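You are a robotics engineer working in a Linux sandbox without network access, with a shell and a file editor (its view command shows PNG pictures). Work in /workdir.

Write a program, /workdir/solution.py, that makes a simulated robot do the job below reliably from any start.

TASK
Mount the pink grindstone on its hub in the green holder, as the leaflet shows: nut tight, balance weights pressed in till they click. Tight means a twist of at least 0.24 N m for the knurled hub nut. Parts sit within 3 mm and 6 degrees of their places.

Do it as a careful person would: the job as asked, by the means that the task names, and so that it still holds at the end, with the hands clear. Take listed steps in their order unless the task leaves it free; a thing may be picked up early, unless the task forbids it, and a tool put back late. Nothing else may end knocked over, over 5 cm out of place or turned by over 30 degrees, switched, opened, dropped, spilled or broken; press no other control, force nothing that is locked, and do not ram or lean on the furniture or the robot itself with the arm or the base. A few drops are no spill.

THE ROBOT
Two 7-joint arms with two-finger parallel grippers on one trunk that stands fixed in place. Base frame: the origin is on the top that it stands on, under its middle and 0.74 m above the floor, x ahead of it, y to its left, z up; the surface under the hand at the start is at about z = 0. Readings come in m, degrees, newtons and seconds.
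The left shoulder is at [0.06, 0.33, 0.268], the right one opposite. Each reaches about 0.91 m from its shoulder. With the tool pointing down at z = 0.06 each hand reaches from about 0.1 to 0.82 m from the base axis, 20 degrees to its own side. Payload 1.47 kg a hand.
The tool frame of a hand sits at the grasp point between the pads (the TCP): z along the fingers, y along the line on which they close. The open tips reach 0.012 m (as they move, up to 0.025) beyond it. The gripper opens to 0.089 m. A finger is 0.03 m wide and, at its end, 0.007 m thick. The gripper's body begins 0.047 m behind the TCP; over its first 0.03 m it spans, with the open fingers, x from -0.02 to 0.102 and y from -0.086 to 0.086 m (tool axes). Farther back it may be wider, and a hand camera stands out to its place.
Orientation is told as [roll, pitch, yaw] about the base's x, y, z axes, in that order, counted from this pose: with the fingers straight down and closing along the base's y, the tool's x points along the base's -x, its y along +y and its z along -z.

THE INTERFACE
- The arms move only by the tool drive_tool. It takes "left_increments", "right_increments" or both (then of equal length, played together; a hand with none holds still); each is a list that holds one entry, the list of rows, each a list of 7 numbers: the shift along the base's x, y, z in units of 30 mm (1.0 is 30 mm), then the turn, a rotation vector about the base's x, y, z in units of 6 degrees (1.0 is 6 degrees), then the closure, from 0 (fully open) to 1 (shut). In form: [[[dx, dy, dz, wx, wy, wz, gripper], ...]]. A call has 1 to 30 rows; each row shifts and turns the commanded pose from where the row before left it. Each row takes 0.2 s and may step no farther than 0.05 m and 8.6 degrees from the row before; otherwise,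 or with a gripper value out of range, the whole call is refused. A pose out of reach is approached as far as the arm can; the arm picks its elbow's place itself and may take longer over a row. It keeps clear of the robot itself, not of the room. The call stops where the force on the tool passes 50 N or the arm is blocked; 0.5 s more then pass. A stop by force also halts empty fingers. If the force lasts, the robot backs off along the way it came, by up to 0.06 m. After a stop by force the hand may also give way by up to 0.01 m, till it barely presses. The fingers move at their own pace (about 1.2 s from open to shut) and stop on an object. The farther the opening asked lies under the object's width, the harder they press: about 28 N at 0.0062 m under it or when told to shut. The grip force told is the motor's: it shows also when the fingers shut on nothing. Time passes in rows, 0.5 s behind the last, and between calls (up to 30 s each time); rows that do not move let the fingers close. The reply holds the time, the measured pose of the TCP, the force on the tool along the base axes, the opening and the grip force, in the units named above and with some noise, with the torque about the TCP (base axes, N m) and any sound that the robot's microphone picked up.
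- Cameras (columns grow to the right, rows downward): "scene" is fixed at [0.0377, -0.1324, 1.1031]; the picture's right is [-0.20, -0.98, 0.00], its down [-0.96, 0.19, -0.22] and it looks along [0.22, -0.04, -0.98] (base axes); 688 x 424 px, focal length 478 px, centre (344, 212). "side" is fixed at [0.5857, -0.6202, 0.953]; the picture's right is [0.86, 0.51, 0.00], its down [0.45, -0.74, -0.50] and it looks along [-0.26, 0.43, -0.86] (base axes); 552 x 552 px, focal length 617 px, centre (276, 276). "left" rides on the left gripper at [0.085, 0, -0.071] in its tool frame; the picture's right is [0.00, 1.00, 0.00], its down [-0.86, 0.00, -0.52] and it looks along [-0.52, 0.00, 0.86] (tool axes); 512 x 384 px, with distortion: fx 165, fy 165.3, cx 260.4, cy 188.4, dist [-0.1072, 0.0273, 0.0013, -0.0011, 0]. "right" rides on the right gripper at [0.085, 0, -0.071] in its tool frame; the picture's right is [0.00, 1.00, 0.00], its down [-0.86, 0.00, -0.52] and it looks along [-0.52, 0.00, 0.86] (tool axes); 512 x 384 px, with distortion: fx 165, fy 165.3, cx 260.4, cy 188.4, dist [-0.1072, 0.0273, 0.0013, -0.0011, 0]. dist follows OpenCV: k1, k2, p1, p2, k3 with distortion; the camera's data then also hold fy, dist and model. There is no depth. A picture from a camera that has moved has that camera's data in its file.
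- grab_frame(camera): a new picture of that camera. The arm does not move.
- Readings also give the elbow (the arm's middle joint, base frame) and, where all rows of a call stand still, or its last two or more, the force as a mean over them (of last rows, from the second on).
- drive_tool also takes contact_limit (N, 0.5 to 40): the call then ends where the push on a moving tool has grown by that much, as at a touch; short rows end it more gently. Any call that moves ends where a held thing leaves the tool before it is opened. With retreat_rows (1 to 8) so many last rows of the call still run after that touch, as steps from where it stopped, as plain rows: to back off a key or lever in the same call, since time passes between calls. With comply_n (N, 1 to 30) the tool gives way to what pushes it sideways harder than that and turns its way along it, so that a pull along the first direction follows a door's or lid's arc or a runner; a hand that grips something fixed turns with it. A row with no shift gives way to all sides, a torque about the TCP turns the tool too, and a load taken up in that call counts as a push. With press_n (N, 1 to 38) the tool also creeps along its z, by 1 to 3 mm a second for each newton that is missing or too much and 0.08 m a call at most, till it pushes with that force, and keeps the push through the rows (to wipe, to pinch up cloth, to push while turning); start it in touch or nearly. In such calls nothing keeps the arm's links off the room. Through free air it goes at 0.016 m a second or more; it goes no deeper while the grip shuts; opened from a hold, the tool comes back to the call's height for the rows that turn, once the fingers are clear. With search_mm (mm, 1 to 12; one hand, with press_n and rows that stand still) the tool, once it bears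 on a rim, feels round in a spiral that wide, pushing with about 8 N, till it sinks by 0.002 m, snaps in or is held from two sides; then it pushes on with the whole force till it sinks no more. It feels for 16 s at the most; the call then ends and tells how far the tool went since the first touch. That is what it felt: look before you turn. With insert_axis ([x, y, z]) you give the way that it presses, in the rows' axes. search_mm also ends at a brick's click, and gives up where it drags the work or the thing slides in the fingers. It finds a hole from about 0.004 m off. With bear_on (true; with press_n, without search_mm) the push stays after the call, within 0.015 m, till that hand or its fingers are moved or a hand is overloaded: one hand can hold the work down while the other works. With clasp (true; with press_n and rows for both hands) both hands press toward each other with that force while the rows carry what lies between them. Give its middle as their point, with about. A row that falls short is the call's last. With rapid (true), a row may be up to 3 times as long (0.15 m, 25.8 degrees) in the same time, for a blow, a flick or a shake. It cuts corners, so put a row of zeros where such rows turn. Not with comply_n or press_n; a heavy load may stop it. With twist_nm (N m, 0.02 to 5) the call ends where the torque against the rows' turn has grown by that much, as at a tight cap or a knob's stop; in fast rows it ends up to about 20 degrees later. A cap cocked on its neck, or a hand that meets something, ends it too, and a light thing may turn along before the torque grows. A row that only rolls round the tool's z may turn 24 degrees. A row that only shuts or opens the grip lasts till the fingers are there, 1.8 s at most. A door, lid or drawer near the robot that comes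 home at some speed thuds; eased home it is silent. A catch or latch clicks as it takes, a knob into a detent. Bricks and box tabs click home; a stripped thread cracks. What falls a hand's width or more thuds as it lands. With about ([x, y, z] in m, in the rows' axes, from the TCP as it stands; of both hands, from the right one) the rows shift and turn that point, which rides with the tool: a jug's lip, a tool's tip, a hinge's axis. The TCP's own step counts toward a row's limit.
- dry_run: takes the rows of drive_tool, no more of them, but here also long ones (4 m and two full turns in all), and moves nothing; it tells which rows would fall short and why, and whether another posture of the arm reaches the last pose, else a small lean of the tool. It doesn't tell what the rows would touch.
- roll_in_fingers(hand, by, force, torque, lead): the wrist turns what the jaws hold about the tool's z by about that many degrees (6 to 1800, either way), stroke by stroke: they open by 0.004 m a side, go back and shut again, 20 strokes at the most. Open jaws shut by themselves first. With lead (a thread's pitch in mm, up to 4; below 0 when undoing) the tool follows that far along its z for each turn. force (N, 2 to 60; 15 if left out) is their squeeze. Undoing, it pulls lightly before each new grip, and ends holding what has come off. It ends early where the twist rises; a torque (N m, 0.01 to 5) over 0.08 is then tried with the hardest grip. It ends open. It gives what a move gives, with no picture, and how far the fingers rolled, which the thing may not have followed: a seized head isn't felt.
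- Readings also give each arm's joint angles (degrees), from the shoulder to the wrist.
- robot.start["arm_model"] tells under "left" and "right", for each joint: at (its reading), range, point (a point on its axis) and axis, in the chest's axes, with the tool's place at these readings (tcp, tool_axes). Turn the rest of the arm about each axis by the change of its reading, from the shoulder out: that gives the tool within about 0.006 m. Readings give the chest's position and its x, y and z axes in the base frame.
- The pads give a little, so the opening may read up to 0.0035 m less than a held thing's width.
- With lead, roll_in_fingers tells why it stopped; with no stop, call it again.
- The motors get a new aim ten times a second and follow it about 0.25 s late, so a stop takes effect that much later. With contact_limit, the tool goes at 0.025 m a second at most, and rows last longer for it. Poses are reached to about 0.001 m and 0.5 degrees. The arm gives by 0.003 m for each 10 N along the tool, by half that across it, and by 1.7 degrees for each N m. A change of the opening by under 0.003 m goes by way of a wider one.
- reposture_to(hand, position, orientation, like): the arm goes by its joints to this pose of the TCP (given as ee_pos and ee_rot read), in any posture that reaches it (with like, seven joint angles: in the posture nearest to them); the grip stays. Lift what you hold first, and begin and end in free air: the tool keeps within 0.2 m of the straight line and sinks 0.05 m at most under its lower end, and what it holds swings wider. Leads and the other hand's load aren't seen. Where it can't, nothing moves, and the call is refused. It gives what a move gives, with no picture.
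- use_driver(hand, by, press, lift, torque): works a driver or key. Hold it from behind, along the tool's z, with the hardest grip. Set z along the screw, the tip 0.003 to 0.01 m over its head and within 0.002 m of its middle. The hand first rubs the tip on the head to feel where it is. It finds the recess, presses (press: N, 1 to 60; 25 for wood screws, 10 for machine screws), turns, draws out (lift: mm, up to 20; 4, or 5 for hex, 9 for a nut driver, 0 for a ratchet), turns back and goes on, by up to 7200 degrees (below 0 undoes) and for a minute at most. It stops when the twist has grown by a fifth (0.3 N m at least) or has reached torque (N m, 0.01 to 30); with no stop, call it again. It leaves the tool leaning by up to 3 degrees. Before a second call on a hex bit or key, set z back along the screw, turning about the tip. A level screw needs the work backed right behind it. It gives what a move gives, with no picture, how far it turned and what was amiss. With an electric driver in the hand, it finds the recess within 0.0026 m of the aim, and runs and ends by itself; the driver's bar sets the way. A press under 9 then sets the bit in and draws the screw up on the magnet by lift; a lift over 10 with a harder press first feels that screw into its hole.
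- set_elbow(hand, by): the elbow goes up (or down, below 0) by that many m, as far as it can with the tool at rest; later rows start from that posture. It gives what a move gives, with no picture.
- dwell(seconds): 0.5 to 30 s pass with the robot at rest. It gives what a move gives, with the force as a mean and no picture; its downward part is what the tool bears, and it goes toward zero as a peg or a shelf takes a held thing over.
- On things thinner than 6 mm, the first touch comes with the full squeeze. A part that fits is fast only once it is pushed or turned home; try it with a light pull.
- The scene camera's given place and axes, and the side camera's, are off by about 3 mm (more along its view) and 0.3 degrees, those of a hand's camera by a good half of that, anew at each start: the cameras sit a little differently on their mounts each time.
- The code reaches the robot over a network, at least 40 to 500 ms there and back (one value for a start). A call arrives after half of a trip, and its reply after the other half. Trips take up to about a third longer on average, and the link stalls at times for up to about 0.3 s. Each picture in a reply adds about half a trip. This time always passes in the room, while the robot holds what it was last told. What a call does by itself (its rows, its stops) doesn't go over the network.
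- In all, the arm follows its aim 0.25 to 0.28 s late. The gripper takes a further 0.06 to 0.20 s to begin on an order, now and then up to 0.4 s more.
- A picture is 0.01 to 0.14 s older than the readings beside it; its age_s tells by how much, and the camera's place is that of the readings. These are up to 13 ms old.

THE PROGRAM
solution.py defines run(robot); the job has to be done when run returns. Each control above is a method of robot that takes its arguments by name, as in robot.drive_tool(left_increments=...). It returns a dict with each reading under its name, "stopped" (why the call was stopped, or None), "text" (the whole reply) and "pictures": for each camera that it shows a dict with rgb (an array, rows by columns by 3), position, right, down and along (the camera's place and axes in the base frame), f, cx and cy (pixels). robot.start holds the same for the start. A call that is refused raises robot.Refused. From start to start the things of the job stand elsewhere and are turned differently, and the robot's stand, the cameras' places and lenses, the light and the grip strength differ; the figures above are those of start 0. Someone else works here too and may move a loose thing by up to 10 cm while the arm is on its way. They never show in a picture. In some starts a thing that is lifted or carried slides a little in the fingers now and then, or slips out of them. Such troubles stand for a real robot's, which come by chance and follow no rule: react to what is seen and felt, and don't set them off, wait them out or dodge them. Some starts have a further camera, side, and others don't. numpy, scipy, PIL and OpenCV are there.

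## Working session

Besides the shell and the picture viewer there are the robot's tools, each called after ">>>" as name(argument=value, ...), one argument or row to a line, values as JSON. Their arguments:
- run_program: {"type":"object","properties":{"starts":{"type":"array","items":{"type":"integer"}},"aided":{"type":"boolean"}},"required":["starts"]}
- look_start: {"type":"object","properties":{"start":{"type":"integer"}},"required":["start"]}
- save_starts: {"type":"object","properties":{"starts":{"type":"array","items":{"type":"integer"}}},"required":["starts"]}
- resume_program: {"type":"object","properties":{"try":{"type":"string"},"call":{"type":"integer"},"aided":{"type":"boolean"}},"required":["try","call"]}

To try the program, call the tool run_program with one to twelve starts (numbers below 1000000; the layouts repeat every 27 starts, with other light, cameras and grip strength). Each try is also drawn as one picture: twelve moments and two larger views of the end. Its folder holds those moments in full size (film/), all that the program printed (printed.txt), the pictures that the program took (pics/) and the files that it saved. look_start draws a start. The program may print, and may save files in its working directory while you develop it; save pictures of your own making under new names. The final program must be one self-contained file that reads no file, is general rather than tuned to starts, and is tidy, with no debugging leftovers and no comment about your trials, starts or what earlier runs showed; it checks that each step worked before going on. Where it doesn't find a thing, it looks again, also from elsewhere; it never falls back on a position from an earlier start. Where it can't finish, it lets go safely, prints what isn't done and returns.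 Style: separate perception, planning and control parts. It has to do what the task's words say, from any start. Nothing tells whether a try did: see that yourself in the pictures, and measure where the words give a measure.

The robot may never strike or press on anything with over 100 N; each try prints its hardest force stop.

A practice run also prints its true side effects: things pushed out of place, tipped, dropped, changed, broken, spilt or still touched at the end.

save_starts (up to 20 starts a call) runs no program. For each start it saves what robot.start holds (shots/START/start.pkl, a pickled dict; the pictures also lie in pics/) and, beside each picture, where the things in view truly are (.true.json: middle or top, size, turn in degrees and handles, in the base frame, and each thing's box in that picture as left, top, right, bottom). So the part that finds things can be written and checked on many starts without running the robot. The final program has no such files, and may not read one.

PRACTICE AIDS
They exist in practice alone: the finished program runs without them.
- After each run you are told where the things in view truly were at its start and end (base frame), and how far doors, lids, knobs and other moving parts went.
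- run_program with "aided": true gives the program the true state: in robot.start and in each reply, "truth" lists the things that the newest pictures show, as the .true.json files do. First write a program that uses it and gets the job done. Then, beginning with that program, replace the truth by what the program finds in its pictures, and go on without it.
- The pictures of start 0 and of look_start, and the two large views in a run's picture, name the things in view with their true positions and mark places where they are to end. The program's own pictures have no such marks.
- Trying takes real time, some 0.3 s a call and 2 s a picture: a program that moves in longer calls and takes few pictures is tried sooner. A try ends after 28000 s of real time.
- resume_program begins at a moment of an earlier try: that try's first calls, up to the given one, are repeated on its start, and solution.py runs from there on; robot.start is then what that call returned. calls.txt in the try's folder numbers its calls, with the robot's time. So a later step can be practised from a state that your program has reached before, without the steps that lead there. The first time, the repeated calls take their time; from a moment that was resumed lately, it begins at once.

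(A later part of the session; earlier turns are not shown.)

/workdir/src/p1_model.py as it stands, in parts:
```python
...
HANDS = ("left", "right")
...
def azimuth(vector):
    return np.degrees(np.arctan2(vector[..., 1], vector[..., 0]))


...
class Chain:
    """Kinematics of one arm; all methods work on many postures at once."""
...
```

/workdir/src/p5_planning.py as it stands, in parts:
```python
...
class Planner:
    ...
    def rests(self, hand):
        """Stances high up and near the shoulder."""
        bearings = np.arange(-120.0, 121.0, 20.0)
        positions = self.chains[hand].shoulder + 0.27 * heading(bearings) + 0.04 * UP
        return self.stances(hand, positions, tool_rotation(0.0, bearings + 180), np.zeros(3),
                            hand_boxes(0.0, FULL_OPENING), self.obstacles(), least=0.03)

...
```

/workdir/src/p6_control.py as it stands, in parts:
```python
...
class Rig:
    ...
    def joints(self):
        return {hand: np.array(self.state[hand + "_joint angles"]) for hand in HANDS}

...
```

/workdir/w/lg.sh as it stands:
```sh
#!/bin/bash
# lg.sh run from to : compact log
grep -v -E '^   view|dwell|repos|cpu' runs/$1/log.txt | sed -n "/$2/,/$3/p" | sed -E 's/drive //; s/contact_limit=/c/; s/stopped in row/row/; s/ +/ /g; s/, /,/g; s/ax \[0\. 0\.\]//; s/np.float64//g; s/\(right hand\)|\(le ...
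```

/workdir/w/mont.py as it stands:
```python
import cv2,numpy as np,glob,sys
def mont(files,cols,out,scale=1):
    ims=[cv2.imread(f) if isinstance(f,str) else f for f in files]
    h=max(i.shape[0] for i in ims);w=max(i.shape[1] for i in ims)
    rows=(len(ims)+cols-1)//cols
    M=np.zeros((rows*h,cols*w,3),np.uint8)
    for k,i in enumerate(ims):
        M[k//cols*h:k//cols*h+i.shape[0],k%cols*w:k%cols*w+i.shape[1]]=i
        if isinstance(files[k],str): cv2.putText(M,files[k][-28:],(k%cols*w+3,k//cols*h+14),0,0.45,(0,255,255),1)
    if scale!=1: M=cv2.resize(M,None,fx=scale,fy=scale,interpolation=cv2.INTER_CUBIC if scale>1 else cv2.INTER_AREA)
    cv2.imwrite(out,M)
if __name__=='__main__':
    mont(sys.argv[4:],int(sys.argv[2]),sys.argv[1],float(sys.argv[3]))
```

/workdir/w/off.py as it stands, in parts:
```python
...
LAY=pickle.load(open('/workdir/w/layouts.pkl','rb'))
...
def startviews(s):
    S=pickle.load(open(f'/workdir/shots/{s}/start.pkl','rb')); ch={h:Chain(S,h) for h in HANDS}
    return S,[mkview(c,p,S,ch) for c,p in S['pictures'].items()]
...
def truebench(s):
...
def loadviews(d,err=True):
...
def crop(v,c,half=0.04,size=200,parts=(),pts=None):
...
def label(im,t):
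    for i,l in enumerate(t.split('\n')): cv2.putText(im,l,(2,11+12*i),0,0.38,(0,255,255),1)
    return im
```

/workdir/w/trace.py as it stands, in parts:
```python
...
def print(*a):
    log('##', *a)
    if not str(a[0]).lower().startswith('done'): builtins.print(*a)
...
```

```bash
cd /workdir; W=170 w/lg.sh 018_start24 '>> take' 'search_near' | head -90
```

```text
>> take [stone [ 280.1 -265.1 30. ] ; Cradle(opening=0.068,touch=-0.005,bearings={'left': (130.0),'right': (310.0)},swing=-10.0)]
 243.7 l [267. 503.6 308.1] [0.1,0.1,-139.8] F [-0.2,-1.4,0.2] Mz 0.01 w 0.068 0.1 
 251.7 r [ 313.6 -422.3 308.3] [0.0,0.1,160.0] F [-0.3,-1.5,0.3] Mz 0.0 w 0.0685 0.1 
 FIT confirm stone [ 280.5 -265.7 30. ]  s0.70 ERR [0.5 0.3 0. ] tilt 0 yaw -85.0
 260.5 l [ 219.2 -191.4 78.8] [-0.1,33.1,129.9] F [-0.3,-0.1,-1.0] Mz 0.0 w 0.068 0.0 
 260.5 r [ 341.7 -338.6 78. ] [-0.1,32.7,-50.1] F [-0.4,-1.2,-0.4] Mz 0.01 w 0.0685 0.0 
 FIT confirm stone [ 280.3 -265.6 30. ]  s0.68 ERR [0.3 0.4 0. ] tilt 0 yaw -85.0
 265.8 l c6 [ 219.6 -194.4 31.5] [0.0,33.1,129.9] F [1.0,0.0,-0.2] Mz -0.04 w 0.068 0.1 
 265.8 r c6 [ 341.5 -339. 33.1] [-0.2,32.7,-50.1] F [0.1,0.5,-0.7] Mz 0.03 w 0.0685 0.1 
 267.5 l c6 [ 223.3 -197.4 32.7] [0.0,33.1,129.9] F [-1.0,0.8,0.2] Mz 0.0 w 0.068 0.0 
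 267.5 r c6 [ 336.2 -332.7 31.9] [-0.1,32.7,-50.1] F [-1.0,0.3,1.5] Mz -0.01 w 0.0685 0.0 
 269.2 l [ 225.2 -200.7 32.6] [0.0,33.1,129.9] F [0.1,0.4,-1.0] Mz -0.01 w 0.068 0.0 
 269.2 r [ 335.2 -330.2 31.8] [-0.1,32.7,-50.0] F [0.3,-2.5,-0.4] Mz 0.03 w 0.0685 0.0 
 270.9 l [ 225.6 -201.2 32.1] [-0.1,32.9,130.0] F [-2.5,2.1,-1.8] Mz 0.07 w 0.0681 0.7 
 270.9 r [ 334.7 -330. 31.8] [-0.1,32.5,-50.0] F [2.6,-4.7,-1.0] Mz 0.07 w 0.0687 1.1 
 272.5 l [ 226. -202.1 30.6] [-0.1,32.7,129.9] F [-3.2,5.8,-2.0] Mz 0.14 w 0.0689 1.8 
 272.5 r [ 334.2 -329.8 31.4] [0.0,32.4,-50.1] F [3.7,-5.7,-2.7] Mz 0.06 w 0.0687 1.4 
 274.0 l [ 225.9 -202.3 30.1] [-0.1,32.7,130.0] F [-4.4,6.4,-1.9] Mz 0.11 w 0.069 1.7 
 274.0 r [ 334.2 -329.5 31.9] [0.0,32.3,-50.0] F [3.8,-8.3,-1.6] Mz 0.12 w 0.0687 1.1 
 276.4 l [ 226.3 -202. 41.4] [-0.2,32.5,130.0] F [-4.9,7.7,-4.0] Mz 0.14 w 0.069 1.7 
 276.4 r [ 334.5 -328.8 44.3] [0.2,32.5,-49.8] F [4.8,-7.5,-3.4] Mz 0.12 w 0.0692 2.7 
 FIT check_hold stone [ 280.2 -265.2 41.8] ax [-0.9 0.5] s0.66 ERR [ 0.1 -0.2 -0.2] tilt 1 yaw -85.0
 280.9 l [ 225.9 -201.6 122.2] [-0.3,32.5,129.6] F [-4.2,5.9,-2.2] Mz -0.05 w 0.0688 2.1 
 280.9 r [ 333.3 -329.2 125.3] [0.0,32.6,-50.2] F [4.2,-6.7,-2.3] Mz 0.12 w 0.0687 2.5 
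<< take True
 FIT check_hold stone [ 279.7 -265.1 122.8] ax [-0.8 0.7] s0.70 ERR [ 0.5 0. -0.2] tilt 1 yaw -85.0
 287.8 l [238.3 -3.9 123. ] [-0.2,32.6,119.4] F [-4.7,4.9,-3.3] Mz -0.06 w 0.0688 1.3 
 287.8 r [ 322.4 -147.8 124.5] [-0.1,32.9,-60.4] F [2.8,-4.8,-0.5] Mz -0.05 w 0.0705 4.6 
 289.3 l [237.9 -3.6 121.9] [-0.1,32.5,119.4] F [-5.7,8.6,-3.0] Mz -0.14 w 0.0688 1.6 
 289.3 r [ 322.3 -147.3 124.2] [0.1,32.8,-60.2] F [5.4,-9.4,0.0] Mz 0.03 w 0.0705 4.9 
 FIT check_hold stone [282.5 -70.4 122.6] ax [-0.4 -0.2] s0.36 ERR [0.5 1.6 1.6] tilt 7 yaw -91.0
 293.0 l [235.6 -9. 107.1] [0.0,32.5,119.9] F [-6.1,11.1,0.3] Mz -0.07 w 0.0692 2.1 
 293.0 r [ 320.4 -151.3 108.2] [0.1,32.7,-60.2] F [6.7,-11.4,0.3] Mz 0.09 w 0.0701 3.6 
 FIT check_hold stone [282.3 -72.6 107.1] ax [-0.5 -0.7] s0.34 ERR [2.2 3.3 0.1] tilt 8 yaw -91.0
## Setback: the stone is not firmly between the hands.
 297.4 l [235.9 -8.9 109.5] [-0.3,32.9,119.6] F [-0.3,-1.0,-0.8] Mz -0.02 w 0.0684 0.1 STOP row 5 : the held thing left the tool; the commanded pose is now the measured o
 297.4 r [ 320.1 -153.2 107.7] [-0.4,32.9,-60.5] F [-0.2,0.3,0.9] Mz 0.0 w 0.0682 0.1 STOP row 5 : the held thing left the tool; the commanded pose is now the measured on
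 300.0 l [229.4 1.4 107.7] [-0.2,32.8,119.8] F [-0.4,0.3,0.4] Mz 0.0 w 0.0678 0.0 
 300.0 r [ 326.5 -162.2 107.9] [-0.2,33.0,-60.2] F [-0.7,-0.4,0.5] Mz 0.01 w 0.0682 0.1 
 301.9 l [229.8 0.9 132.5] [-0.3,32.8,119.8] F [0.5,0.7,-0.7] Mz 0.01 w 0.0678 0.0 
 301.9 r [ 326.9 -162. 134. ] [-0.2,33.0,-60.2] F [0.8,0.4,-0.8] Mz 0.0 w 0.0682 0.0 
>> inspect [stone; 0.0570]
 FIT inspect stone [281. -79.6 85.6] ax [ 0.1 -0. ] s0.33 ERR [-1. -1.6 8.6] tilt 23 yaw -93.0
>> search_near [[ 0.281 -0.0796 0.0936]]
```

```bash
cd /workdir; grep -n -E "view .*check_hold|view .*inspect" runs/018_start24/log.txt | cut -c1-100 | head -30; grep -v -E "dwell|^   view" runs/018_start17/log.txt | sed -n '/Done: hub/,/Done: first/p' | grep -E "REFUSED|repos|feel_way|STOP|>" | cut -c1-330 | head -30
```

```text
87:   view 20 left persist/inspect/circle_stack/look_from
90:   view 21 left persist/inspect/circle_stack/look_from
136:   view 26 left persist/inspect/circle_stack/look_from
139:   view 27 left persist/inspect/circle_stack/look_from
183:   view 32 right persist/inspect_ring/inspect/circle_stack/look_from
186:   view 33 right persist/inspect_ring/inspect/circle_stack/look_from
200:   view 34 right persist/inspect_ring/inspect/circle_stack/look_from
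203:   view 35 right persist/inspect_ring/inspect/circle_stack/look_from
240:   view 40 left persist/mount_stone/take/check_hold
241:   view 41 right persist/mount_stone/take/check_hold
248:   view 42 left persist/mount_stone/put_on/check_hold
249:   view 43 right persist/mount_stone/put_on/check_hold
257:   view 44 left persist/mount_stone/put_on/check_hold
258:   view 45 right persist/mount_stone/put_on/check_hold
264:   view 46 left persist/mount_stone/put_on/check_hold
265:   view 47 right persist/mount_stone/put_on/check_hold
280:   view 48 left persist/inspect_ring/inspect/circle_stack/look_from
283:   view 49 left persist/inspect_ring/inspect/circle_stack/look_from
288:   view 50 left persist/inspect_ring/inspect/lose/search_near/look_from
291:   view 51 left persist/inspect_ring/inspect/lose/search_near/look_from
294:   view 52 left persist/inspect_ring/inspect/lose/search_near/look_from
    116.1 repos l  [267.2 156.3 308.2] [0.1, 0.2, 139.9] F [0.3, -0.3, 0.2] Mz 0.01 w 0.0393 0.2 dq0 
    119.9 repos r  [164.9 151.6 140.5] [0.0, -0.1, 149.9] F [-0.1, 0.6, 0.3] Mz 0.0 w 0.0721 0.0 dq2 
>> grasp [blotter [164.7 151.5  20. ] ax [0. 0.]; right [165. 151. 140.] yaw 150 pitch 0 c1.4; blotter [ 0.   0.  17.2] ax [0. 0.]]
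   REFUSED reposture_to {'hand': 'right', 'position': [0.35691313509529277, -0.17318717294536837, 0.1407009696970934], 'orientation': [0.0, 0.0, 135.0], 'like': [27.85623272735375, -18.805312386112405, 0.0033210038486184007, 151.39317804302297, -0.001830796906900514, 47.402135249241105, 72.84457078147369]} it found no way there;
    135.3 repos r  [164.9 150.7 190.7] [0.2, 0.1, 150.0] F [-0.1, 0.3, 0.5] Mz -0.01 w 0.0565 2.8 dq0 
   REFUSED reposture_to {'hand': 'right', 'position': [0.35691313509529277, -0.17318717294536837, 0.1407009696970934], 'orientation': [0.0, 0.0, 135.0], 'like': [27.85623272735375, -18.805312386112405, 0.0033210038486184007, 151.39317804302297, -0.001830796906900514, 47.402135249241105, 72.84457078147369]} it found no way there;
>> feel_way [right [ 357. -173.  141.] yaw 135 pitch 0 c0.0]
      > right hand out of reach, approached as far as the arm can: row 5 (row 5: the arm would meet the other arm; short by 0.007 m and 0.0 degrees)
      > right hand out of reach, approached as far as the arm can: row 1 (row 1: the arm would meet the other arm; short by 0.005 m and 0.0 degrees)
      > right hand out of reach, approached as far as the arm can: row 1 (row 1: the arm would meet the other arm; short by 0.006 m and 0.0 degrees)
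<< feel_way True
   REFUSED reposture_to {'hand': 'right', 'position': [0.3570094839405233, -0.1731472639469549, 0.1407009696970934], 'orientation': [0.0, 0.0, 89.99999999999999], 'like': [27.846615439920598, -18.780155048094638, 0.0018710881849599305, 151.37170523634492, -0.002466932060386187, 47.398452396569745, 117.83401045519378]} it found n
   REFUSED reposture_to {'hand': 'right', 'position': [0.3570094839405233, -0.1731472639469549, 0.19070096969709338], 'orientation': [0.0, 0.0, 89.99999999999999], 'like': [27.846794807091083, -23.790650013777714, 0.002102835468221382, 146.47189771475172, -0.002977315956461949, 57.30883004085673, 117.83437620185065]} it found no
   REFUSED reposture_to {'hand': 'right', 'position': [0.1825, 0.1395, 0.2395], 'orientation': [0.30000000000000676, 0.1000000000000065, 149.5], 'like': [72.84522999654841, 2.8028950753554676, 2.597675621040576, 111.6560152158819, -0.15482012549683735, 65.84997756335679, 105.986893512346]} it found no way there; nothing moved
    144.1 repos r  [ 356.4 -173.5  260.2] [0.0, -0.4, 89.9] F [-0.6, 0.7, 0.4] Mz 0.01 w 0.0565 2.6 dq2 
    145.3 repos r  [ 356.9 -173.4  140.7] [0.1, 0.2, 89.9] F [-0.6, -0.2, -0.7] Mz 0.01 w 0.0561 2.2 dq0 
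   HELD blotter moved [0. 0. 0.] pitch 0.0 -> 0.0 before: ERR [-0.1 -0.5 -0.9] tilt 1 yaw -105.0
   HELD blotter moved [ 0. -0.  0.] pitch 0.0 -> 0.0 before: ERR [ 0.2 -0.2 -0.4] tilt 1 yaw -105.0
    157.2 drive r contact_limit=5 [ 357.6 -173.1   76.3] [0.1, 0.2, 89.9] F [-1.0, -0.2, 0.8] Mz -0.01 w 0.0561 2.2  STOP stopped in row 20 (right hand): the force on the tool changed by as much as was asked; the commanded pose now lies on the row's line, as far along as the tool g
>> release [right]
>> inspect [blotter; 0.0550]
    162.6 repos r  [ 357.4 -138.4  153.8] [0.0, 0.2, 89.9] F [-0.4, 0.0, 0.0] Mz 0.01 w 0.0718 0.1 dq4 
    166.3 repos r  [ 315.  -148.4  153.6] [-0.1, 0.0, 179.8] F [-0.5, -0.5, -0.7] Mz 0.03 w 0.0718 0.0 dq1 
```

```bash
cd /workdir; grep -v -E "dwell|^   view" runs/018_start17/log.txt | sed -n '/>> inspect \[stone/,$p' | grep -E "REFUSED|repos|feel_way|STOP|>|drive" | sed -E "s/([0-9]\.[0-9]{3})[0-9]+/\1/g; s/'//g; s/, /,/g" | cut -c1-230 | head -32; cd w; cat > t.py <<'E'
from off import *
V,E=loadviews('/workdir/runs/018_start24')
ims=[]
for i in (42,43,44,45,46,47,48,49):
    v=V[i]; ims.append(label(np.ascontiguousarray(v.rgb[...,::-1]),str(i)))
cv2.imwrite('a.png',np.vstack([np.hstack(ims[:4]),np.hstack(ims[4:])]))
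E
python3 t.py
```

```text
>> inspect [stone; 0.057]
    235.2 repos r  [ 313.3 -422.2  308. ] [-0.2,-0.1,159.9] F [0.2,-0.5,-0.3] Mz 0.01 w 0.084 0.1 dq0 
    237.1 repos l  [ 339.4 -142.8  154.4] [0.0,0.1,119.9] F [0.1,0.3,-0.5] Mz 0.02 w 0.085 0.0 dq0 
    240.9 repos l  [ 308.7 -172.8  154.6] [0.0,0.0,-150.1] F [-0.2,-0.6,0.3] Mz -0.03 w 0.085 0.0 dq0 
    244.4 drive r  [ 313.5 -422.1  308. ] [-0.2,-0.2,160.0] F [-0.5,-0.9,-0.5] Mz 0.01 w 0.071 0.1  
    248.0 repos l  [266.6 156.6 308.4] [-0.1,0.0,139.8] F [0.4,-0.5,0.1] Mz -0.01 w 0.085 0.1 dq0 
   REFUSED reposture_to {hand: right,position: [0.228,0.079,0.140],orientation: [0.0,0.0,135.0],like: [67.691,1.597,0.001,130.535,0.000,47.857,112.675]} it found no way there; nothing moved
    250.0 repos r  [ 330.1 -329.6  308. ] [0.2,-0.1,-179.9] F [-1.0,-0.1,-0.2] Mz -0.03 w 0.071 0.1 dq0 
   REFUSED reposture_to {hand: right,position: [0.228,0.079,0.140],orientation: [0.0,0.0,135.0],like: [67.691,1.597,0.001,130.535,0.000,47.857,112.675]} it found no way there; nothing moved
>> feel_way [right [228.  79. 140.] yaw 135 pitch 0 c1.4]
    257.5 drive r contact_limit=10 [ 369.7 -227.2  276.5] [0.2,0.0,168.0] F [-0.3,0.0,0.7] Mz -0.03 w 0.071 0.2  
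    264.1 drive r contact_limit=10 [ 359.4 -100.9  232.1] [0.1,-0.1,155.3] F [0.1,0.2,0.3] Mz 0.0 w 0.071 0.1  
    270.7 drive r contact_limit=10 [293.   20.  177.7] [0.0,0.3,142.8] F [-0.8,-0.9,0.4] Mz 0.02 w 0.071 0.0  
    274.0 drive r contact_limit=10 [251.2  61.3 152.6] [0.1,0.2,137.5] F [-0.8,-1.1,0.0] Mz -0.02 w 0.071 0.0  
      > right hand out of reach,approached as far as the arm can: row 13 (row 13: the arm would meet the other arm; short by 0.005 m and 0.0 degrees)
<< feel_way True
   REFUSED reposture_to {hand: right,position: [0.228,0.079,0.140],orientation: [0.0,0.0,165.0],like: [67.695,1.596,0.002,130.536,0.000,47.857,82.680]} it found no way there; nothing moved
   REFUSED reposture_to {hand: right,position: [0.228,0.079,0.190],orientation: [0.0,0.0,165.0],like: [67.695,-2.661,0.002,126.435,-0.000,56.215,82.680]} it found no way there; nothing moved
   REFUSED reposture_to {hand: right,position: [0.251,0.061,0.202],orientation: [0.099,0.200,137.5],like: [7.855,-8.214,54.386,126.406,7.607,58.762,100.466]} it found no way there; nothing moved
    279.1 repos l  [266.8 156.2 428.8] [-0.3,0.0,139.9] F [0.0,-0.3,-0.1] Mz -0.01 w 0.085 0.0 dq1 
    280.6 repos l  [105.9  63.9 508.6] [0.0,0.1,100.1] F [0.2,1.1,-0.2] Mz 0.0 w 0.085 0.0 dq3 
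    282.2 repos l  [107.3  64.  307.9] [-0.1,0.0,100.1] F [-0.5,-0.3,-0.6] Mz -0.03 w 0.085 0.2 dq3 
   REFUSED reposture_to {hand: right,position: [0.228,0.079,0.260],orientation: [0.0,0.0,165.0],like: [67.695,-6.258,0.002,118.487,-0.001,67.761,82.681]} it found no way there; nothing moved
    284.9 repos r  [227.9  79.7 340.5] [-0.2,0.1,164.8] F [0.7,-0.1,-0.6] Mz -0.02 w 0.071 0.1 dq4 
   REFUSED reposture_to {hand: right,position: [0.228,0.079,0.140],orientation: [0.0,0.0,165.0],like: [67.695,1.596,0.002,130.536,0.000,47.857,82.680]} it found no way there; nothing moved
>> feel_way [right [228.  79. 140.] yaw 165 pitch 0 c1.4]
    295.5 drive r contact_limit=10 [230.6  85.1 164.8] [0.1,-0.2,165.0] F [-0.1,0.1,0.2] Mz 0.01 w 0.071 0.1  
      > right hand out of reach,approached as far as the arm can: row 28 (row 28: the arm would meet the other arm; short by 0.007 m and 0.0 degrees)
    296.3 drive r contact_limit=10 [230.7  85.1 165. ] [0.1,-0.2,165.0] F [-0.1,0.5,0.5] Mz 0.02 w 0.071 0.1  
      > right hand out of reach,approached as far as the arm can: row 1 (row 1: the arm would meet the other arm; short by 0.007 m and 0.0 degrees)
<< feel_way True
   REFUSED reposture_to {hand: right,position: [0.228,0.079,0.140],orientation: [0.0,0.0,105.000],like: [67.686,1.595,0.000,130.537,0.000,47.857,142.670]} it found no way there; nothing moved
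```

View /workdir/w/a.png

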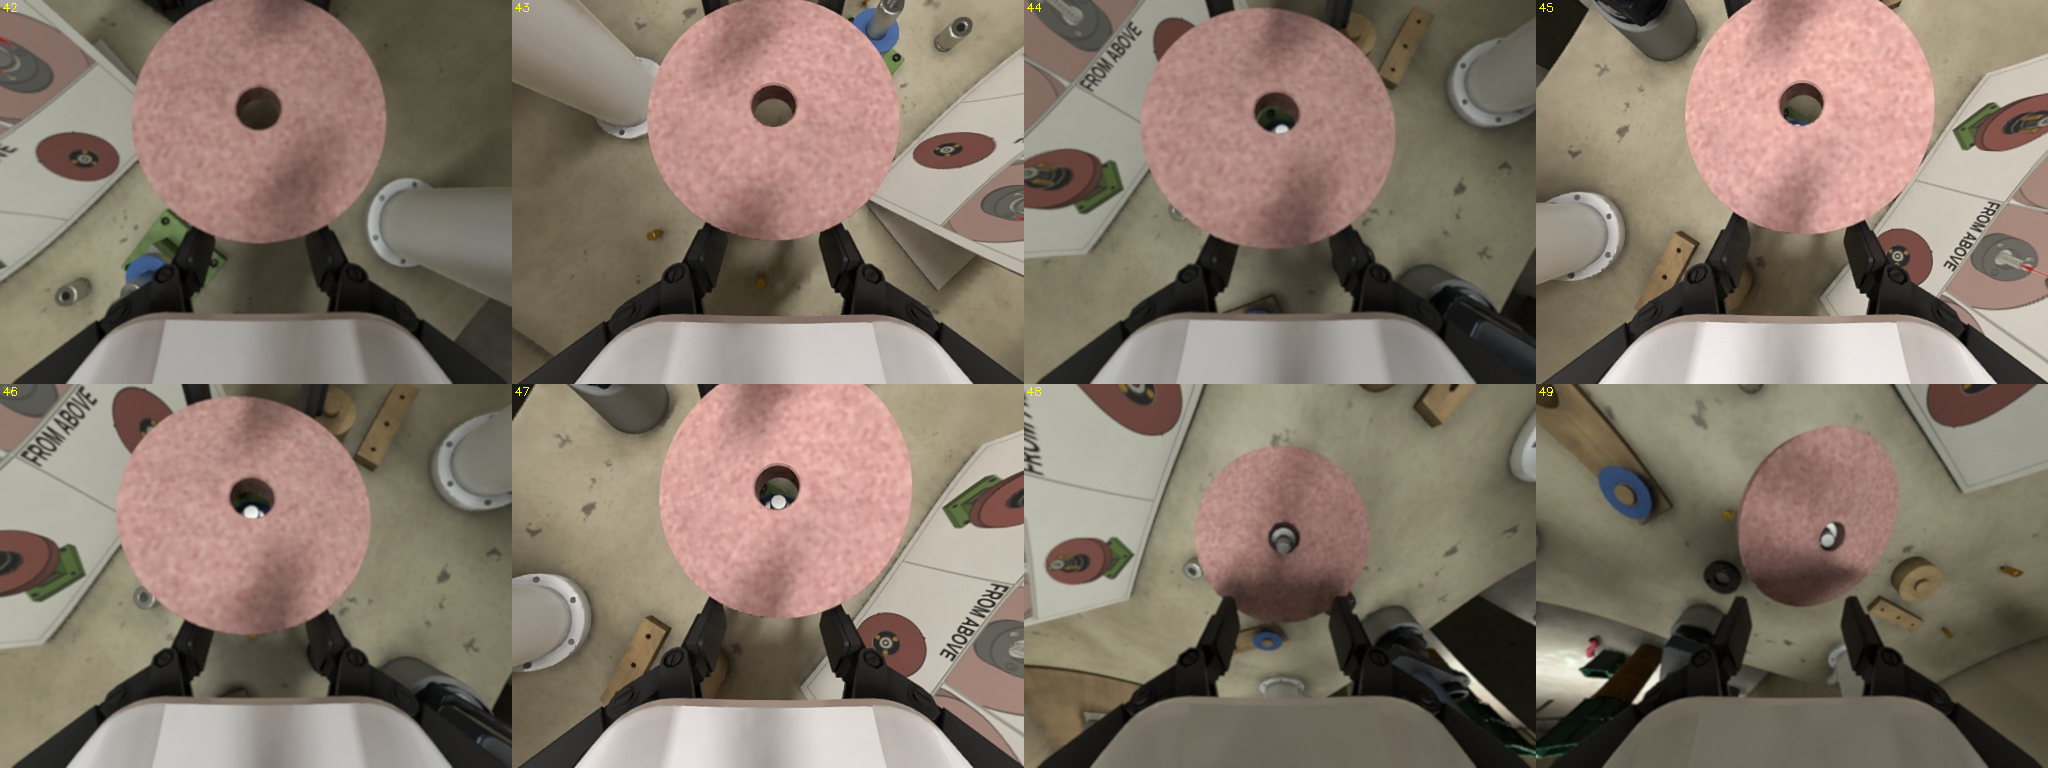

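```bash
cd /workdir/w; cat > t.py <<'E'
from off import *
S,_=startviews(17); ch={h:Chain(S,h) for h in HANDS}
b=truebench(17); b.surveyed=True; P=Planner(ch,b)
print(b.holder,b.leaflet)
for h in HANDS:
    for r in P.rests(h): print(h,r.position,round(r.cost,2),r.joints.round())
for s in range(27):
    if s in LAY:
        b=truebench(s); b.surveyed=True; P=Planner(ch,b)
        print(s,round(b.holder.yaw),[[int(round(azimuth(r.position-ch[h].shoulder))) for r in P.rests(h)] for h in HANDS])
E
python3 t.py; cat fake.py
```

```text
Place(origin=array([ 0.356, -0.176,  0.   ]), yaw=45.0) Place(origin=array([ 0.404, -0.007,  0.   ]), yaw=43.0)
left [0.107 0.064 0.308] 0.0 [ 80. -42.  -0. 139.  -0.  83.   0.]
left [0.195 0.096 0.308] 0.0 [ 60. -42.  -0. 139.  -0.  83.   0.]
left [0.267 0.156 0.308] 0.0 [ 40. -42.  -0. 139.  -0.  83.   0.]
left [0.013 0.596 0.308] 0.23 [-100.  -42.   -0.  139.   -0.   83.    0.]
right [-0.075 -0.564  0.308] 0.0 [-120.  -42.    0.  139.   -0.   83.    0.]
right [ 0.013 -0.596  0.308] 0.0 [-100.  -42.    0.  139.   -0.   83.    0.]
right [ 0.107 -0.596  0.308] 0.0 [-80. -42.   0. 139.  -0.  83.   0.]
right [ 0.195 -0.564  0.308] 0.0 [-60. -42.   0. 139.  -0.  83.   0.]
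right [ 0.267 -0.504  0.308] 0.0 [-40. -42.   0. 139.  -0.  83.   0.]
right [ 0.314 -0.422  0.308] 0.0 [-20. -42.   0. 139.  -0.  83.   0.]
right [ 0.33  -0.33   0.308] 0.0 [  0. -42.   0. 139.  -0.  83.   0.]
right [ 0.314 -0.238  0.308] 0.0 [ 20. -42.   0. 139.  -0.  83.   0.]
right [ 0.267 -0.156  0.308] 0.0 [ 40. -42.   0. 139.  -0.  83.   0.]
right [ 0.195 -0.096  0.308] 0.0 [ 60. -42.   0. 139.  -0.  83.   0.]
right [ 0.107 -0.064  0.308] 0.0 [ 80. -42.   0. 139.  -0.  83.   0.]
0 0 [[-80, -60, -40, -20, 0, 20, 40, 60, 80, 100, 120], [-120, -100, -80, -60, -40, -20, 0, 20, 40, 60, 80]]
1 0 [[-80, -60, -40, -20, 0, 20, 40, 60, 80, 100, 120], [-40, -20, 0, 20, 40, 60, 80]]
2 0 [[-80, -60, -40, -20, 0, 20, 40, 60, 80, 100, 120], [-40, -20, 0, 20, 40, 60, 80]]
3 0 [[-80, -60, -40, -20, 0, 20, 40, 60, 80, 100, 120], [-40, -20, 0, 20, 40, 60, 80]]
4 -1 [[-80, -60, -40, -20, 0, 20, 40, 60, 80, 100, 120], [-40, -20, 0, 20, 40, 60, 80]]
5 45 [[-80, -60, -40, -20, 100], [-120, -100, -80, -60, -40, -20, 0, 20, 40, 60, 80]]
6 0 [[-80, -60, -40, -20, 0, 20, 40, 60, 80, 100, 120], [-40, -20, 0, 20, 40, 60, 80]]
7 0 [[-80, -60, -40, -20, 0, 20, 40, 60, 80, 100, 120], [-40, -20, 0, 20, 40, 60, 80]]
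8 0 [[-80, -60, -40, -20, 0, 20, 40, 60, 80, 100, 120], [-40, -20, 0, 20, 40, 60, 80]]
9 45 [[-80, -60, -40, -20, 100], [-120, -100, -80, -60, -40, -20, 0, 20, 40, 60, 80]]
10 0 [[-80, -60, -40, -20, 0, 20, 40, 60, 80, 100, 120], [-40, -20, 0, 20, 40, 60, 80]]
11 45 [[-80, -60, -40, -20, 100], [-120, -100, -80, -60, -40, -20, 0, 20, 40, 60, 80]]
12 45 [[-80, -60, -40, -20, 100], [-120, -100, -80, -60, -40, -20, 0, 20, 40, 60, 80]]
13 0 [[-80, -60, -40, -20, 0, 20, 40, 60, 80, 100, 120], [-40, -20, 0, 20, 40, 60, 80]]
15 45 [[-80, -60, -40, -20, 100], [-120, -100, -80, -60, -40, -20, 0, 20, 40, 60, 80]]
16 0 [[-80, -60, -40, -20, 0, 20, 40, 60, 80, 100, 120], [-120, -60, -40, -20, 0, 20, 40, 60, 80]]
17 45 [[-80, -60, -40, 100], [-120, -100, -80, -60, -40, -20, 0, 20, 40, 60, 80]]
18 45 [[-80, -60, -40, -20, 100], [-120, -100, -80, -60, -40, -20, 0, 20, 40, 60, 80]]
19 45 [[-80, -60, -40, -20, 120], [-120, -100, -80, -60, -40, -20, 0, 20, 40, 60, 80]]
20 46 [[-80, -60, -40, 100, 120], [-120, -100, -80, -60, -40, -20, 0, 20, 40, 60, 80]]
21 0 [[-80, -60, -40, -20, 0, 20, 40, 60, 80, 100, 120], [-40, -20, 0, 20, 40, 60, 80]]
22 0 [[-80, -60, -40, -20, 0, 20, 40, 60, 80, 100, 120], [-120, -100, -80, -60, -40, -20, 0, 20, 40, 60, 80]]
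23 45 [[-80, -60, -40, -20, 100], [-120, -100, -80, -60, -40, -20, 0, 20, 40, 60, 80]]
24 0 [[-80, -60, -40, -20, 0, 20, 40, 60, 80, 100, 120], [-40, -20, 0, 20, 40, 60, 80]]
26 45 [[-80, -60, -40, -20, 100], [-120, -100, -80, -60, -40, -20, 0, 20, 40, 60, 80]]
"""kinematic stand-in with perception replaced by the truth"""
from off import *
import traceback,copy
class Refused(Exception): pass
class Fake:
    Refused=Refused
    def __init__(s,n):
        s.start=S=pickle.load(open(f'/workdir/shots/{n}/start.pkl','rb'));s.ch={h:Chain(S,h) for h in HANDS}
        s.q={h:np.array(S[h+'_joint angles']) for h in HANDS};s.p={h:np.array(S[h+'_ee_pos']) for h in HANDS};s.R={h:rpy(S[h+'_ee_rot']) for h in HANDS};s.w=dict.fromkeys(HANDS,FULL_OPENING);s.n=0;s.notes=[];s.floor=dict.fromkeys(HANDS,0)
    def reply(s,stopped=None,text=''):
        s.n+=1;r=dict(stopped=stopped,text=text,time_s=s.n)
        for h in HANDS:
            near=level_gap(s.p['left'],s.p['right'])<0.2 and s.R['left'][2,2]>-0.9
            r.update({h+'_ee_pos':s.p[h].copy(),h+'_ee_rot':Rotation.from_matrix(s.R[h]@TOOL_DOWN).as_euler('xyz',degrees=True),h+'_gripper_width':s.w[h],h+'_gripper_force':20.,h+'_contact_force':-7*s.R[h][:,2],h+'_moment':np.array([0,0,0.3]),h+'_joint angles':s.q[h]})
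        return r
    def play(s,h,rows):
        p,R,q=s.p[h],s.R[h],s.q[h];ok=True
        for i,r in enumerate(np.array(rows)):
            assert np.linalg.norm(r[:3])*0.03<=0.05 and np.linalg.norm(r[3:6])*6<=8.6 and 0<=r[6]<=1,r
            p=p+r[:3]*0.03;R=turn(r[3:6]*6)@R
            if i%6==5 or i==len(rows)-1: j,st=s.ch[h].solve(p[None],R[None],q[None]);q=j[0];ok&=bool(np.isfinite(st[0]))
        return p,R,q,ok
    def drive_tool(s,**a):
        for h in HANDS:
            if h+'_increments' in a:
                rows=a[h+'_increments'][0];assert len(rows)<=30
                s.p[h],s.R[h],s.q[h],ok=s.play(h,rows)
                if not ok: s.notes.append('IK:'+'/'.join(f.name for f in traceback.extract_stack()[-7:-3]))
                s.w[h]=max(FULL_OPENING*(1-rows[-1][6]),s.floor[h] if s.w[h]>=s.floor[h] else 0)
        return s.reply(text='heard: snap')
    def dry_run(s,**a):
        (k,v),=a.items();return s.reply(text='every row is in reach' if s.play(k.split('_')[0],v[0])[3] else 'no')
    def dwell(s,seconds): return s.reply()
    def roll_in_fingers(s,hand,**a): s.w[hand]=0.04;return s.reply('the twist at the wrist rose to the torque asked for')
    def grab_frame(s,camera): return dict(text='',pictures=s.start['pictures'])
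    def reposture_to(s,hand,position,orientation,like):
        qs=sweep([s.q[hand],np.array(like)]);o=other(hand)
        g=sphere_gaps(s.ch[hand].links(qs).reshape(-1,4),s.ch[o].links(s.q[o])[0]).min()
        if g<0: s.notes.append(f'ARMS{g:.3f}');raise Refused()
        s.p[hand]=np.array(position);s.R[hand]=rpy(orientation);s.q[hand]=np.array(like);return s.reply()
def go(n,seed=0):
    rng=np.random.default_rng(seed*100+n);G=run.__globals__;tb=truebench(n);F=Fake(n);ev=F.notes
    tb.surveyed=True
    for k in COUNTS:
        while len(tb.loose(k))<COUNTS[k]: tb.parts.append(Planner(F.ch,tb).handy_places(Part(k,tb.holder.origin))[0])
    if seed:
        for p in rng.permutation([p for p in tb.parts if p.kind not in STAND_HEIGHTS])[:3]:
            for _ in range(50):
                q=p.moved(np.eye(3),rng.uniform(0.03,0.1)*heading(rng.uniform(0,360)))
                if p.kind=='weight' and rng.random()<0.6: q=resting_poses('weight',q.foot*[1,1,0])[rng.integers(1,24)]
                o=Planner(F.ch,tb).obstacles([p]);o=o[o[:,2]-o[:,3]<0.06]*[1,1,0,1]
                if sphere_gaps(part_spheres(q)*[1,1,0,1],o).min()>0.02 and tb.open_at(q.foot[None])[0]: p.foot,p.axis=q.foot,q.axis;break
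    G.update(find_holder=lambda v:tb.holder,find_leaflet=lambda v,h:tb.leaflet,calibrate=lambda v,h:(h,{}),find_fixtures=lambda b,v:tb.fixtures,
      find_loose_parts=lambda b,v,l,h:[] if b.parts else tb.parts,fit_part=lambda v,g,*a:(g[0],0.8),fit_resting=lambda v,g,*a:(g[0],0.8 if v else 0))
    a0=rng.uniform(0,120);G['fit_held']=lambda v,p,c:(p,0.8);G['find_holes']=lambda v,f:(f.foot+0.012*UP+HOLE_CIRCLE*heading(a0+np.array([0,120,240.])),0.5)
    out=[];G['print']=lambda *a:None if str(a[0]).lower().startswith(('done','snap')) else out.append(str(a))
    def grasp(self,part,st,held):
        F.floor[st.hand]=part.shape.grip_width;ev.append(f"{part.kind[:2]}{'L'*int(part.lying)}:{st.hand[0]}{yp(st.rotation)[1]}c{st.cost:.0f}");return _g(self,part,st,held)
    def take(self,st,c): ev.append(f'st:{c.touch*1000:.0f}');return _t(self,st,c)
    def reach(self,goal,other_stays=False):
        r=_r(self,goal,other_stays)
        if not r: ev.append('x'+traceback.extract_stack()[-2].name[:3].replace('<ge',traceback.extract_stack()[-4].name[:6]))
        return r
    StoneBearer.squeeze=lambda s,n:True;tb.surveyed=True
    Handler.grasp=grasp;StoneBearer.take=take;Pilot.reach=reach
    t0=time.time()
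    try: run(F)
    except Exception: out.append(traceback.format_exc()[-700:])
    del G['print'];print(n,seed,F.n,f'{time.time()-t0:.0f}s',*ev,*[o[:700 if 'File' in o else 110] for o in out],flush=True)
_g,_t,_r=Handler.grasp,StoneBearer.take,Pilot.reach
if __name__=='__main__':
    seed=int(sys.argv[1]);L=list(map(int,sys.argv[2:])) or list(LAY)
    import multiprocessing as mp
    with mp.get_context('fork').Pool(2) as P: P.starmap(go,[(n,seed) for n in L],1)
```

```bash
cd /workdir; ls runs/018_start17 | grep -v pkl; ls runs/018_start17/film
```

```text
calls.txt
film
film.png
log.txt
pics
printed.txt
solution.py
00_0s.png
01_20s.png
02_61s.png
03_80s.png
04_108s.png
05_131s.png
06_166s.png
07_199s.png
08_257s.png
09_316s.png
10_394s.png
11_452s.png
```

View /workdir/runs/018_start17/film.png

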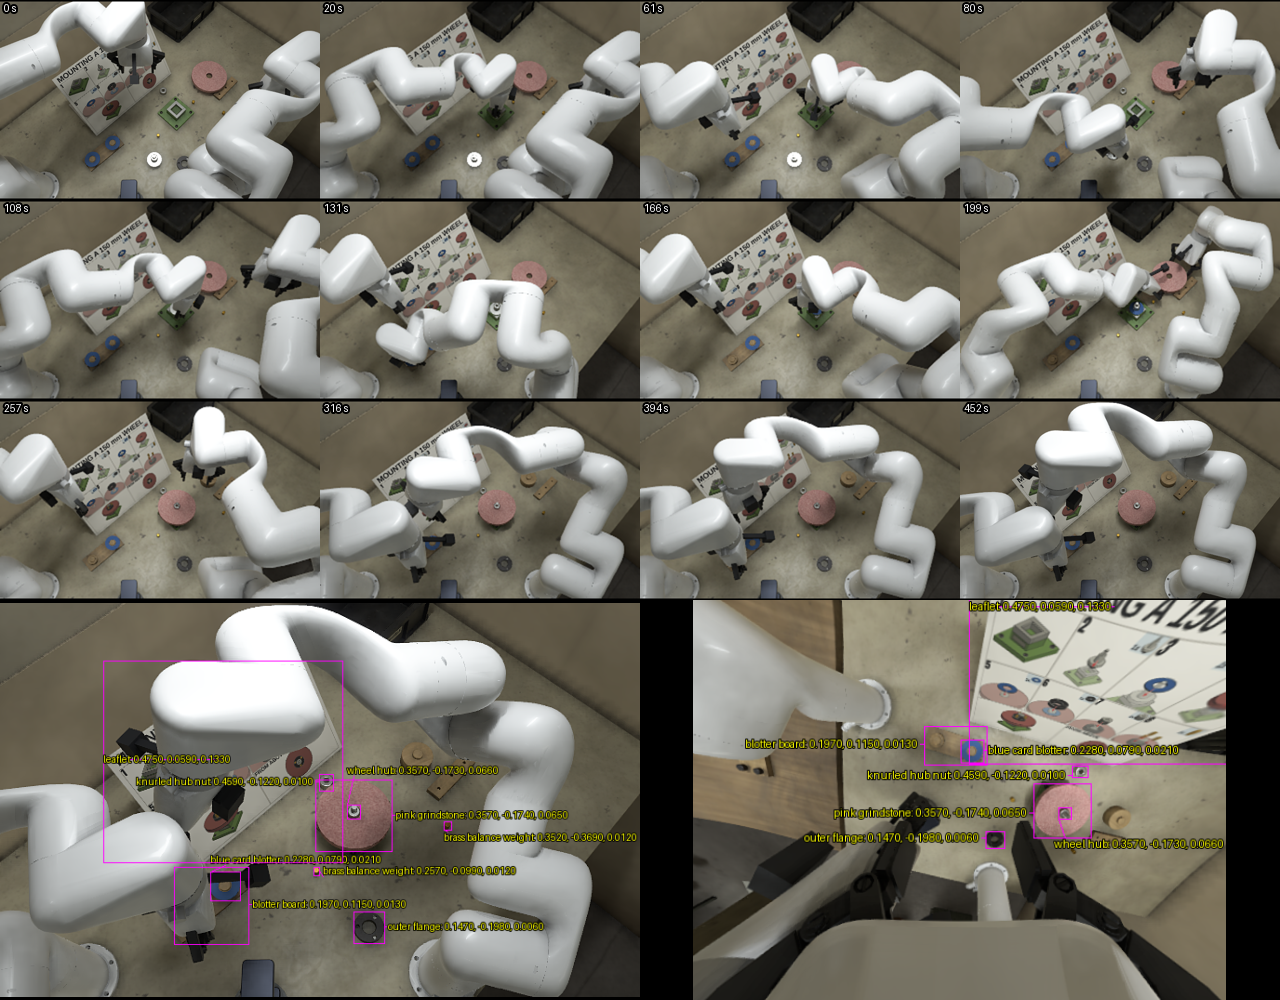

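```bash
cd /workdir; grep -v -E "dwell" runs/018_start22/log.txt | sed -n '/>> grasp \[nut/,$p' | sed -E "s/([0-9]\.[0-9]{3})[0-9]+/\1/g; s/'//g; s/, /,/g" | cut -c1-170 | head -32; cd w; cat > t.py <<'E'
from off import *
V,E=loadviews('/workdir/runs/018_start22')
ims=[]
for v in V:
    if 'search' in v.tag:
        for t in v.truth or []:
            if 'nut' in t['name'] and t['tilt']>45:
                print(v.id,t); ims.append(label(crop(v,np.array(t['centre']),0.05,300),str(v.id)))
cv2.imwrite('a.png',np.hstack(ims[:6]))
E
python3 t.py | cut -c1-300 | head -3
```

```text
>> grasp [nut [ 312.1 -290.3    0. ] ax [0. 0.]; right [ 321. -324.  156.] yaw 105 pitch -15 c0.7; nut [ 6.5  0.  32.3] ax [-14.8   0. ]]
   view 60 right persist/start_nut/fetch/take_up/grasp
   FIT confirm nut [ 311.8 -289.9    0. ] ax [0. 0.] s0.64 ERR [-0.2  0.1 -1. ] tilt 0 yaw -116.0
    348.7 drive r  [ 315.4 -300.2   59.4] [0.3,-15.1,105.0] F [-0.1,-0.4,0.1] Mz -0.01 w 0.043 0.1  
   view 61 right persist/start_nut/fetch/take_up/grasp
   FIT confirm nut [ 311.9 -290.4    0. ] ax [0. 0.] s0.59 ERR [-0.1 -0.4 -1. ] tilt 0 yaw -116.0
    352.1 drive r contact_limit=5 [ 312.  -291.9   33. ] [-0.1,-15.0,105.0] F [-0.1,-0.2,-0.1] Mz -0.04 w 0.043 0.0  
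    353.5 drive r  [ 311.9 -292.    33. ] [-0.1,-15.0,105.0] F [-0.2,0.1,-0.3] Mz -0.03 w 0.029 28.5  
    355.1 drive r  [ 311.5 -291.1   41.7] [-0.1,-15.0,105.0] F [-0.1,-0.6,-1.5] Mz -0.03 w 0.029 28.1  
    357.6 drive r  [ 322.  -325.5  155.4] [-0.1,-15.0,105.0] F [0.5,0.2,0.1] Mz -0.01 w 0.0 22.9  STOP stopped in row 8 (right hand): the held thing left the tool; the co
## Setback: the nut slipped out of the right hand.
>> release [right]
    359.1 drive r  [ 322.  -325.5  155.4] [-0.1,-15.0,105.0] F [0.8,0.4,0.8] Mz 0.01 w 0.043 0.1  
    360.7 drive r  [ 322.5 -329.4  170.5] [-0.1,-15.0,105.0] F [0.2,-0.4,-0.8] Mz 0.0 w 0.043 0.1  
    361.9 drive r  [ 323.  -329.2  175.8] [-0.1,-15.0,105.0] F [-0.9,0.1,0.2] Mz -0.02 w 0.043 0.0  
<< release nut [ 321.6 -324.   122.4] ax [-0.1 -0. ]
>> search_near [[ 0.321 -0.324   0.131]]
    363.5 repos r  [ 274.6 -223.1  162.2] [0.2,5.3,165.1] F [0.3,0.5,0.3] Mz 0.0 w 0.043 0.0 dq1 
   view 62 right persist/lose/search_near/look_from
    366.9 repos r  [ 266.6 -503.6  308. ] [-0.1,0.0,140.0] F [-0.3,0.1,0.2] Mz 0.02 w 0.043 0.1 dq1 
    369.9 repos l  [ 293.3 -267.7  162.6] [-0.1,5.0,45.0] F [-0.2,0.1,-1.0] Mz -0.02 w 0.072 0.1 dq2 
   view 63 left persist/lose/search_near/look_from
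    372.4 repos r  [ 194.6 -563.7  307.7] [-0.3,-0.1,120.0] F [0.4,0.7,0.4] Mz -0.01 w 0.043 0.1 dq2 
    374.4 repos l  [ 363.8 -349.9  144.2] [0.2,19.9,75.0] F [0.3,-0.3,0.2] Mz -0.02 w 0.072 0.1 dq2 
   view 64 left persist/lose/search_near/look_from
>> note [[weight [ 142.7 -413.4    0. ] ax [0. 0.]]]
>> search_bench []
    379.8 repos l  [258.1 282.1 192. ] [0.0,5.0,30.1] F [0.8,0.0,0.7] Mz -0.02 w 0.072 0.0 dq2 
   view 65 left persist/start_nut/fetch/loose/search_bench/look_over/look_from
    382.7 repos l  [430.6 318.5 192.4] [0.1,4.9,75.0] F [0.5,0.1,0.6] Mz 0.01 w 0.072 0.1 dq2 
   view 66 left persist/start_nut/fetch/loose/search_bench/look_over/look_from
    385.8 repos l  [257.8 -16.3 192. ] [0.2,5.0,30.0] F [0.6,0.5,0.3] Mz -0.04 w 0.072 0.0 dq0 
62 {'name': 'knurled hub nut', 'centre': [0.297, -0.342, 0.015], 'size': [0.03, 0.03, 0.019], 'yaw': 160.0, 'tilt': 91, 'foot_top_z': [-0.006, 0.037]}
63 {'name': 'knurled hub nut', 'centre': [0.297, -0.342, 0.015], 'size': [0.03, 0.03, 0.019], 'yaw': 160.0, 'tilt': 91, 'foot_top_z': [-0.006, 0.037]}
64 {'name': 'knurled hub nut', 'centre': [0.297, -0.342, 0.015], 'size': [0.03, 0.03, 0.019], 'yaw': 160.0, 'tilt': 91, 'foot_top_z': [-0.006, 0.037]}
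```

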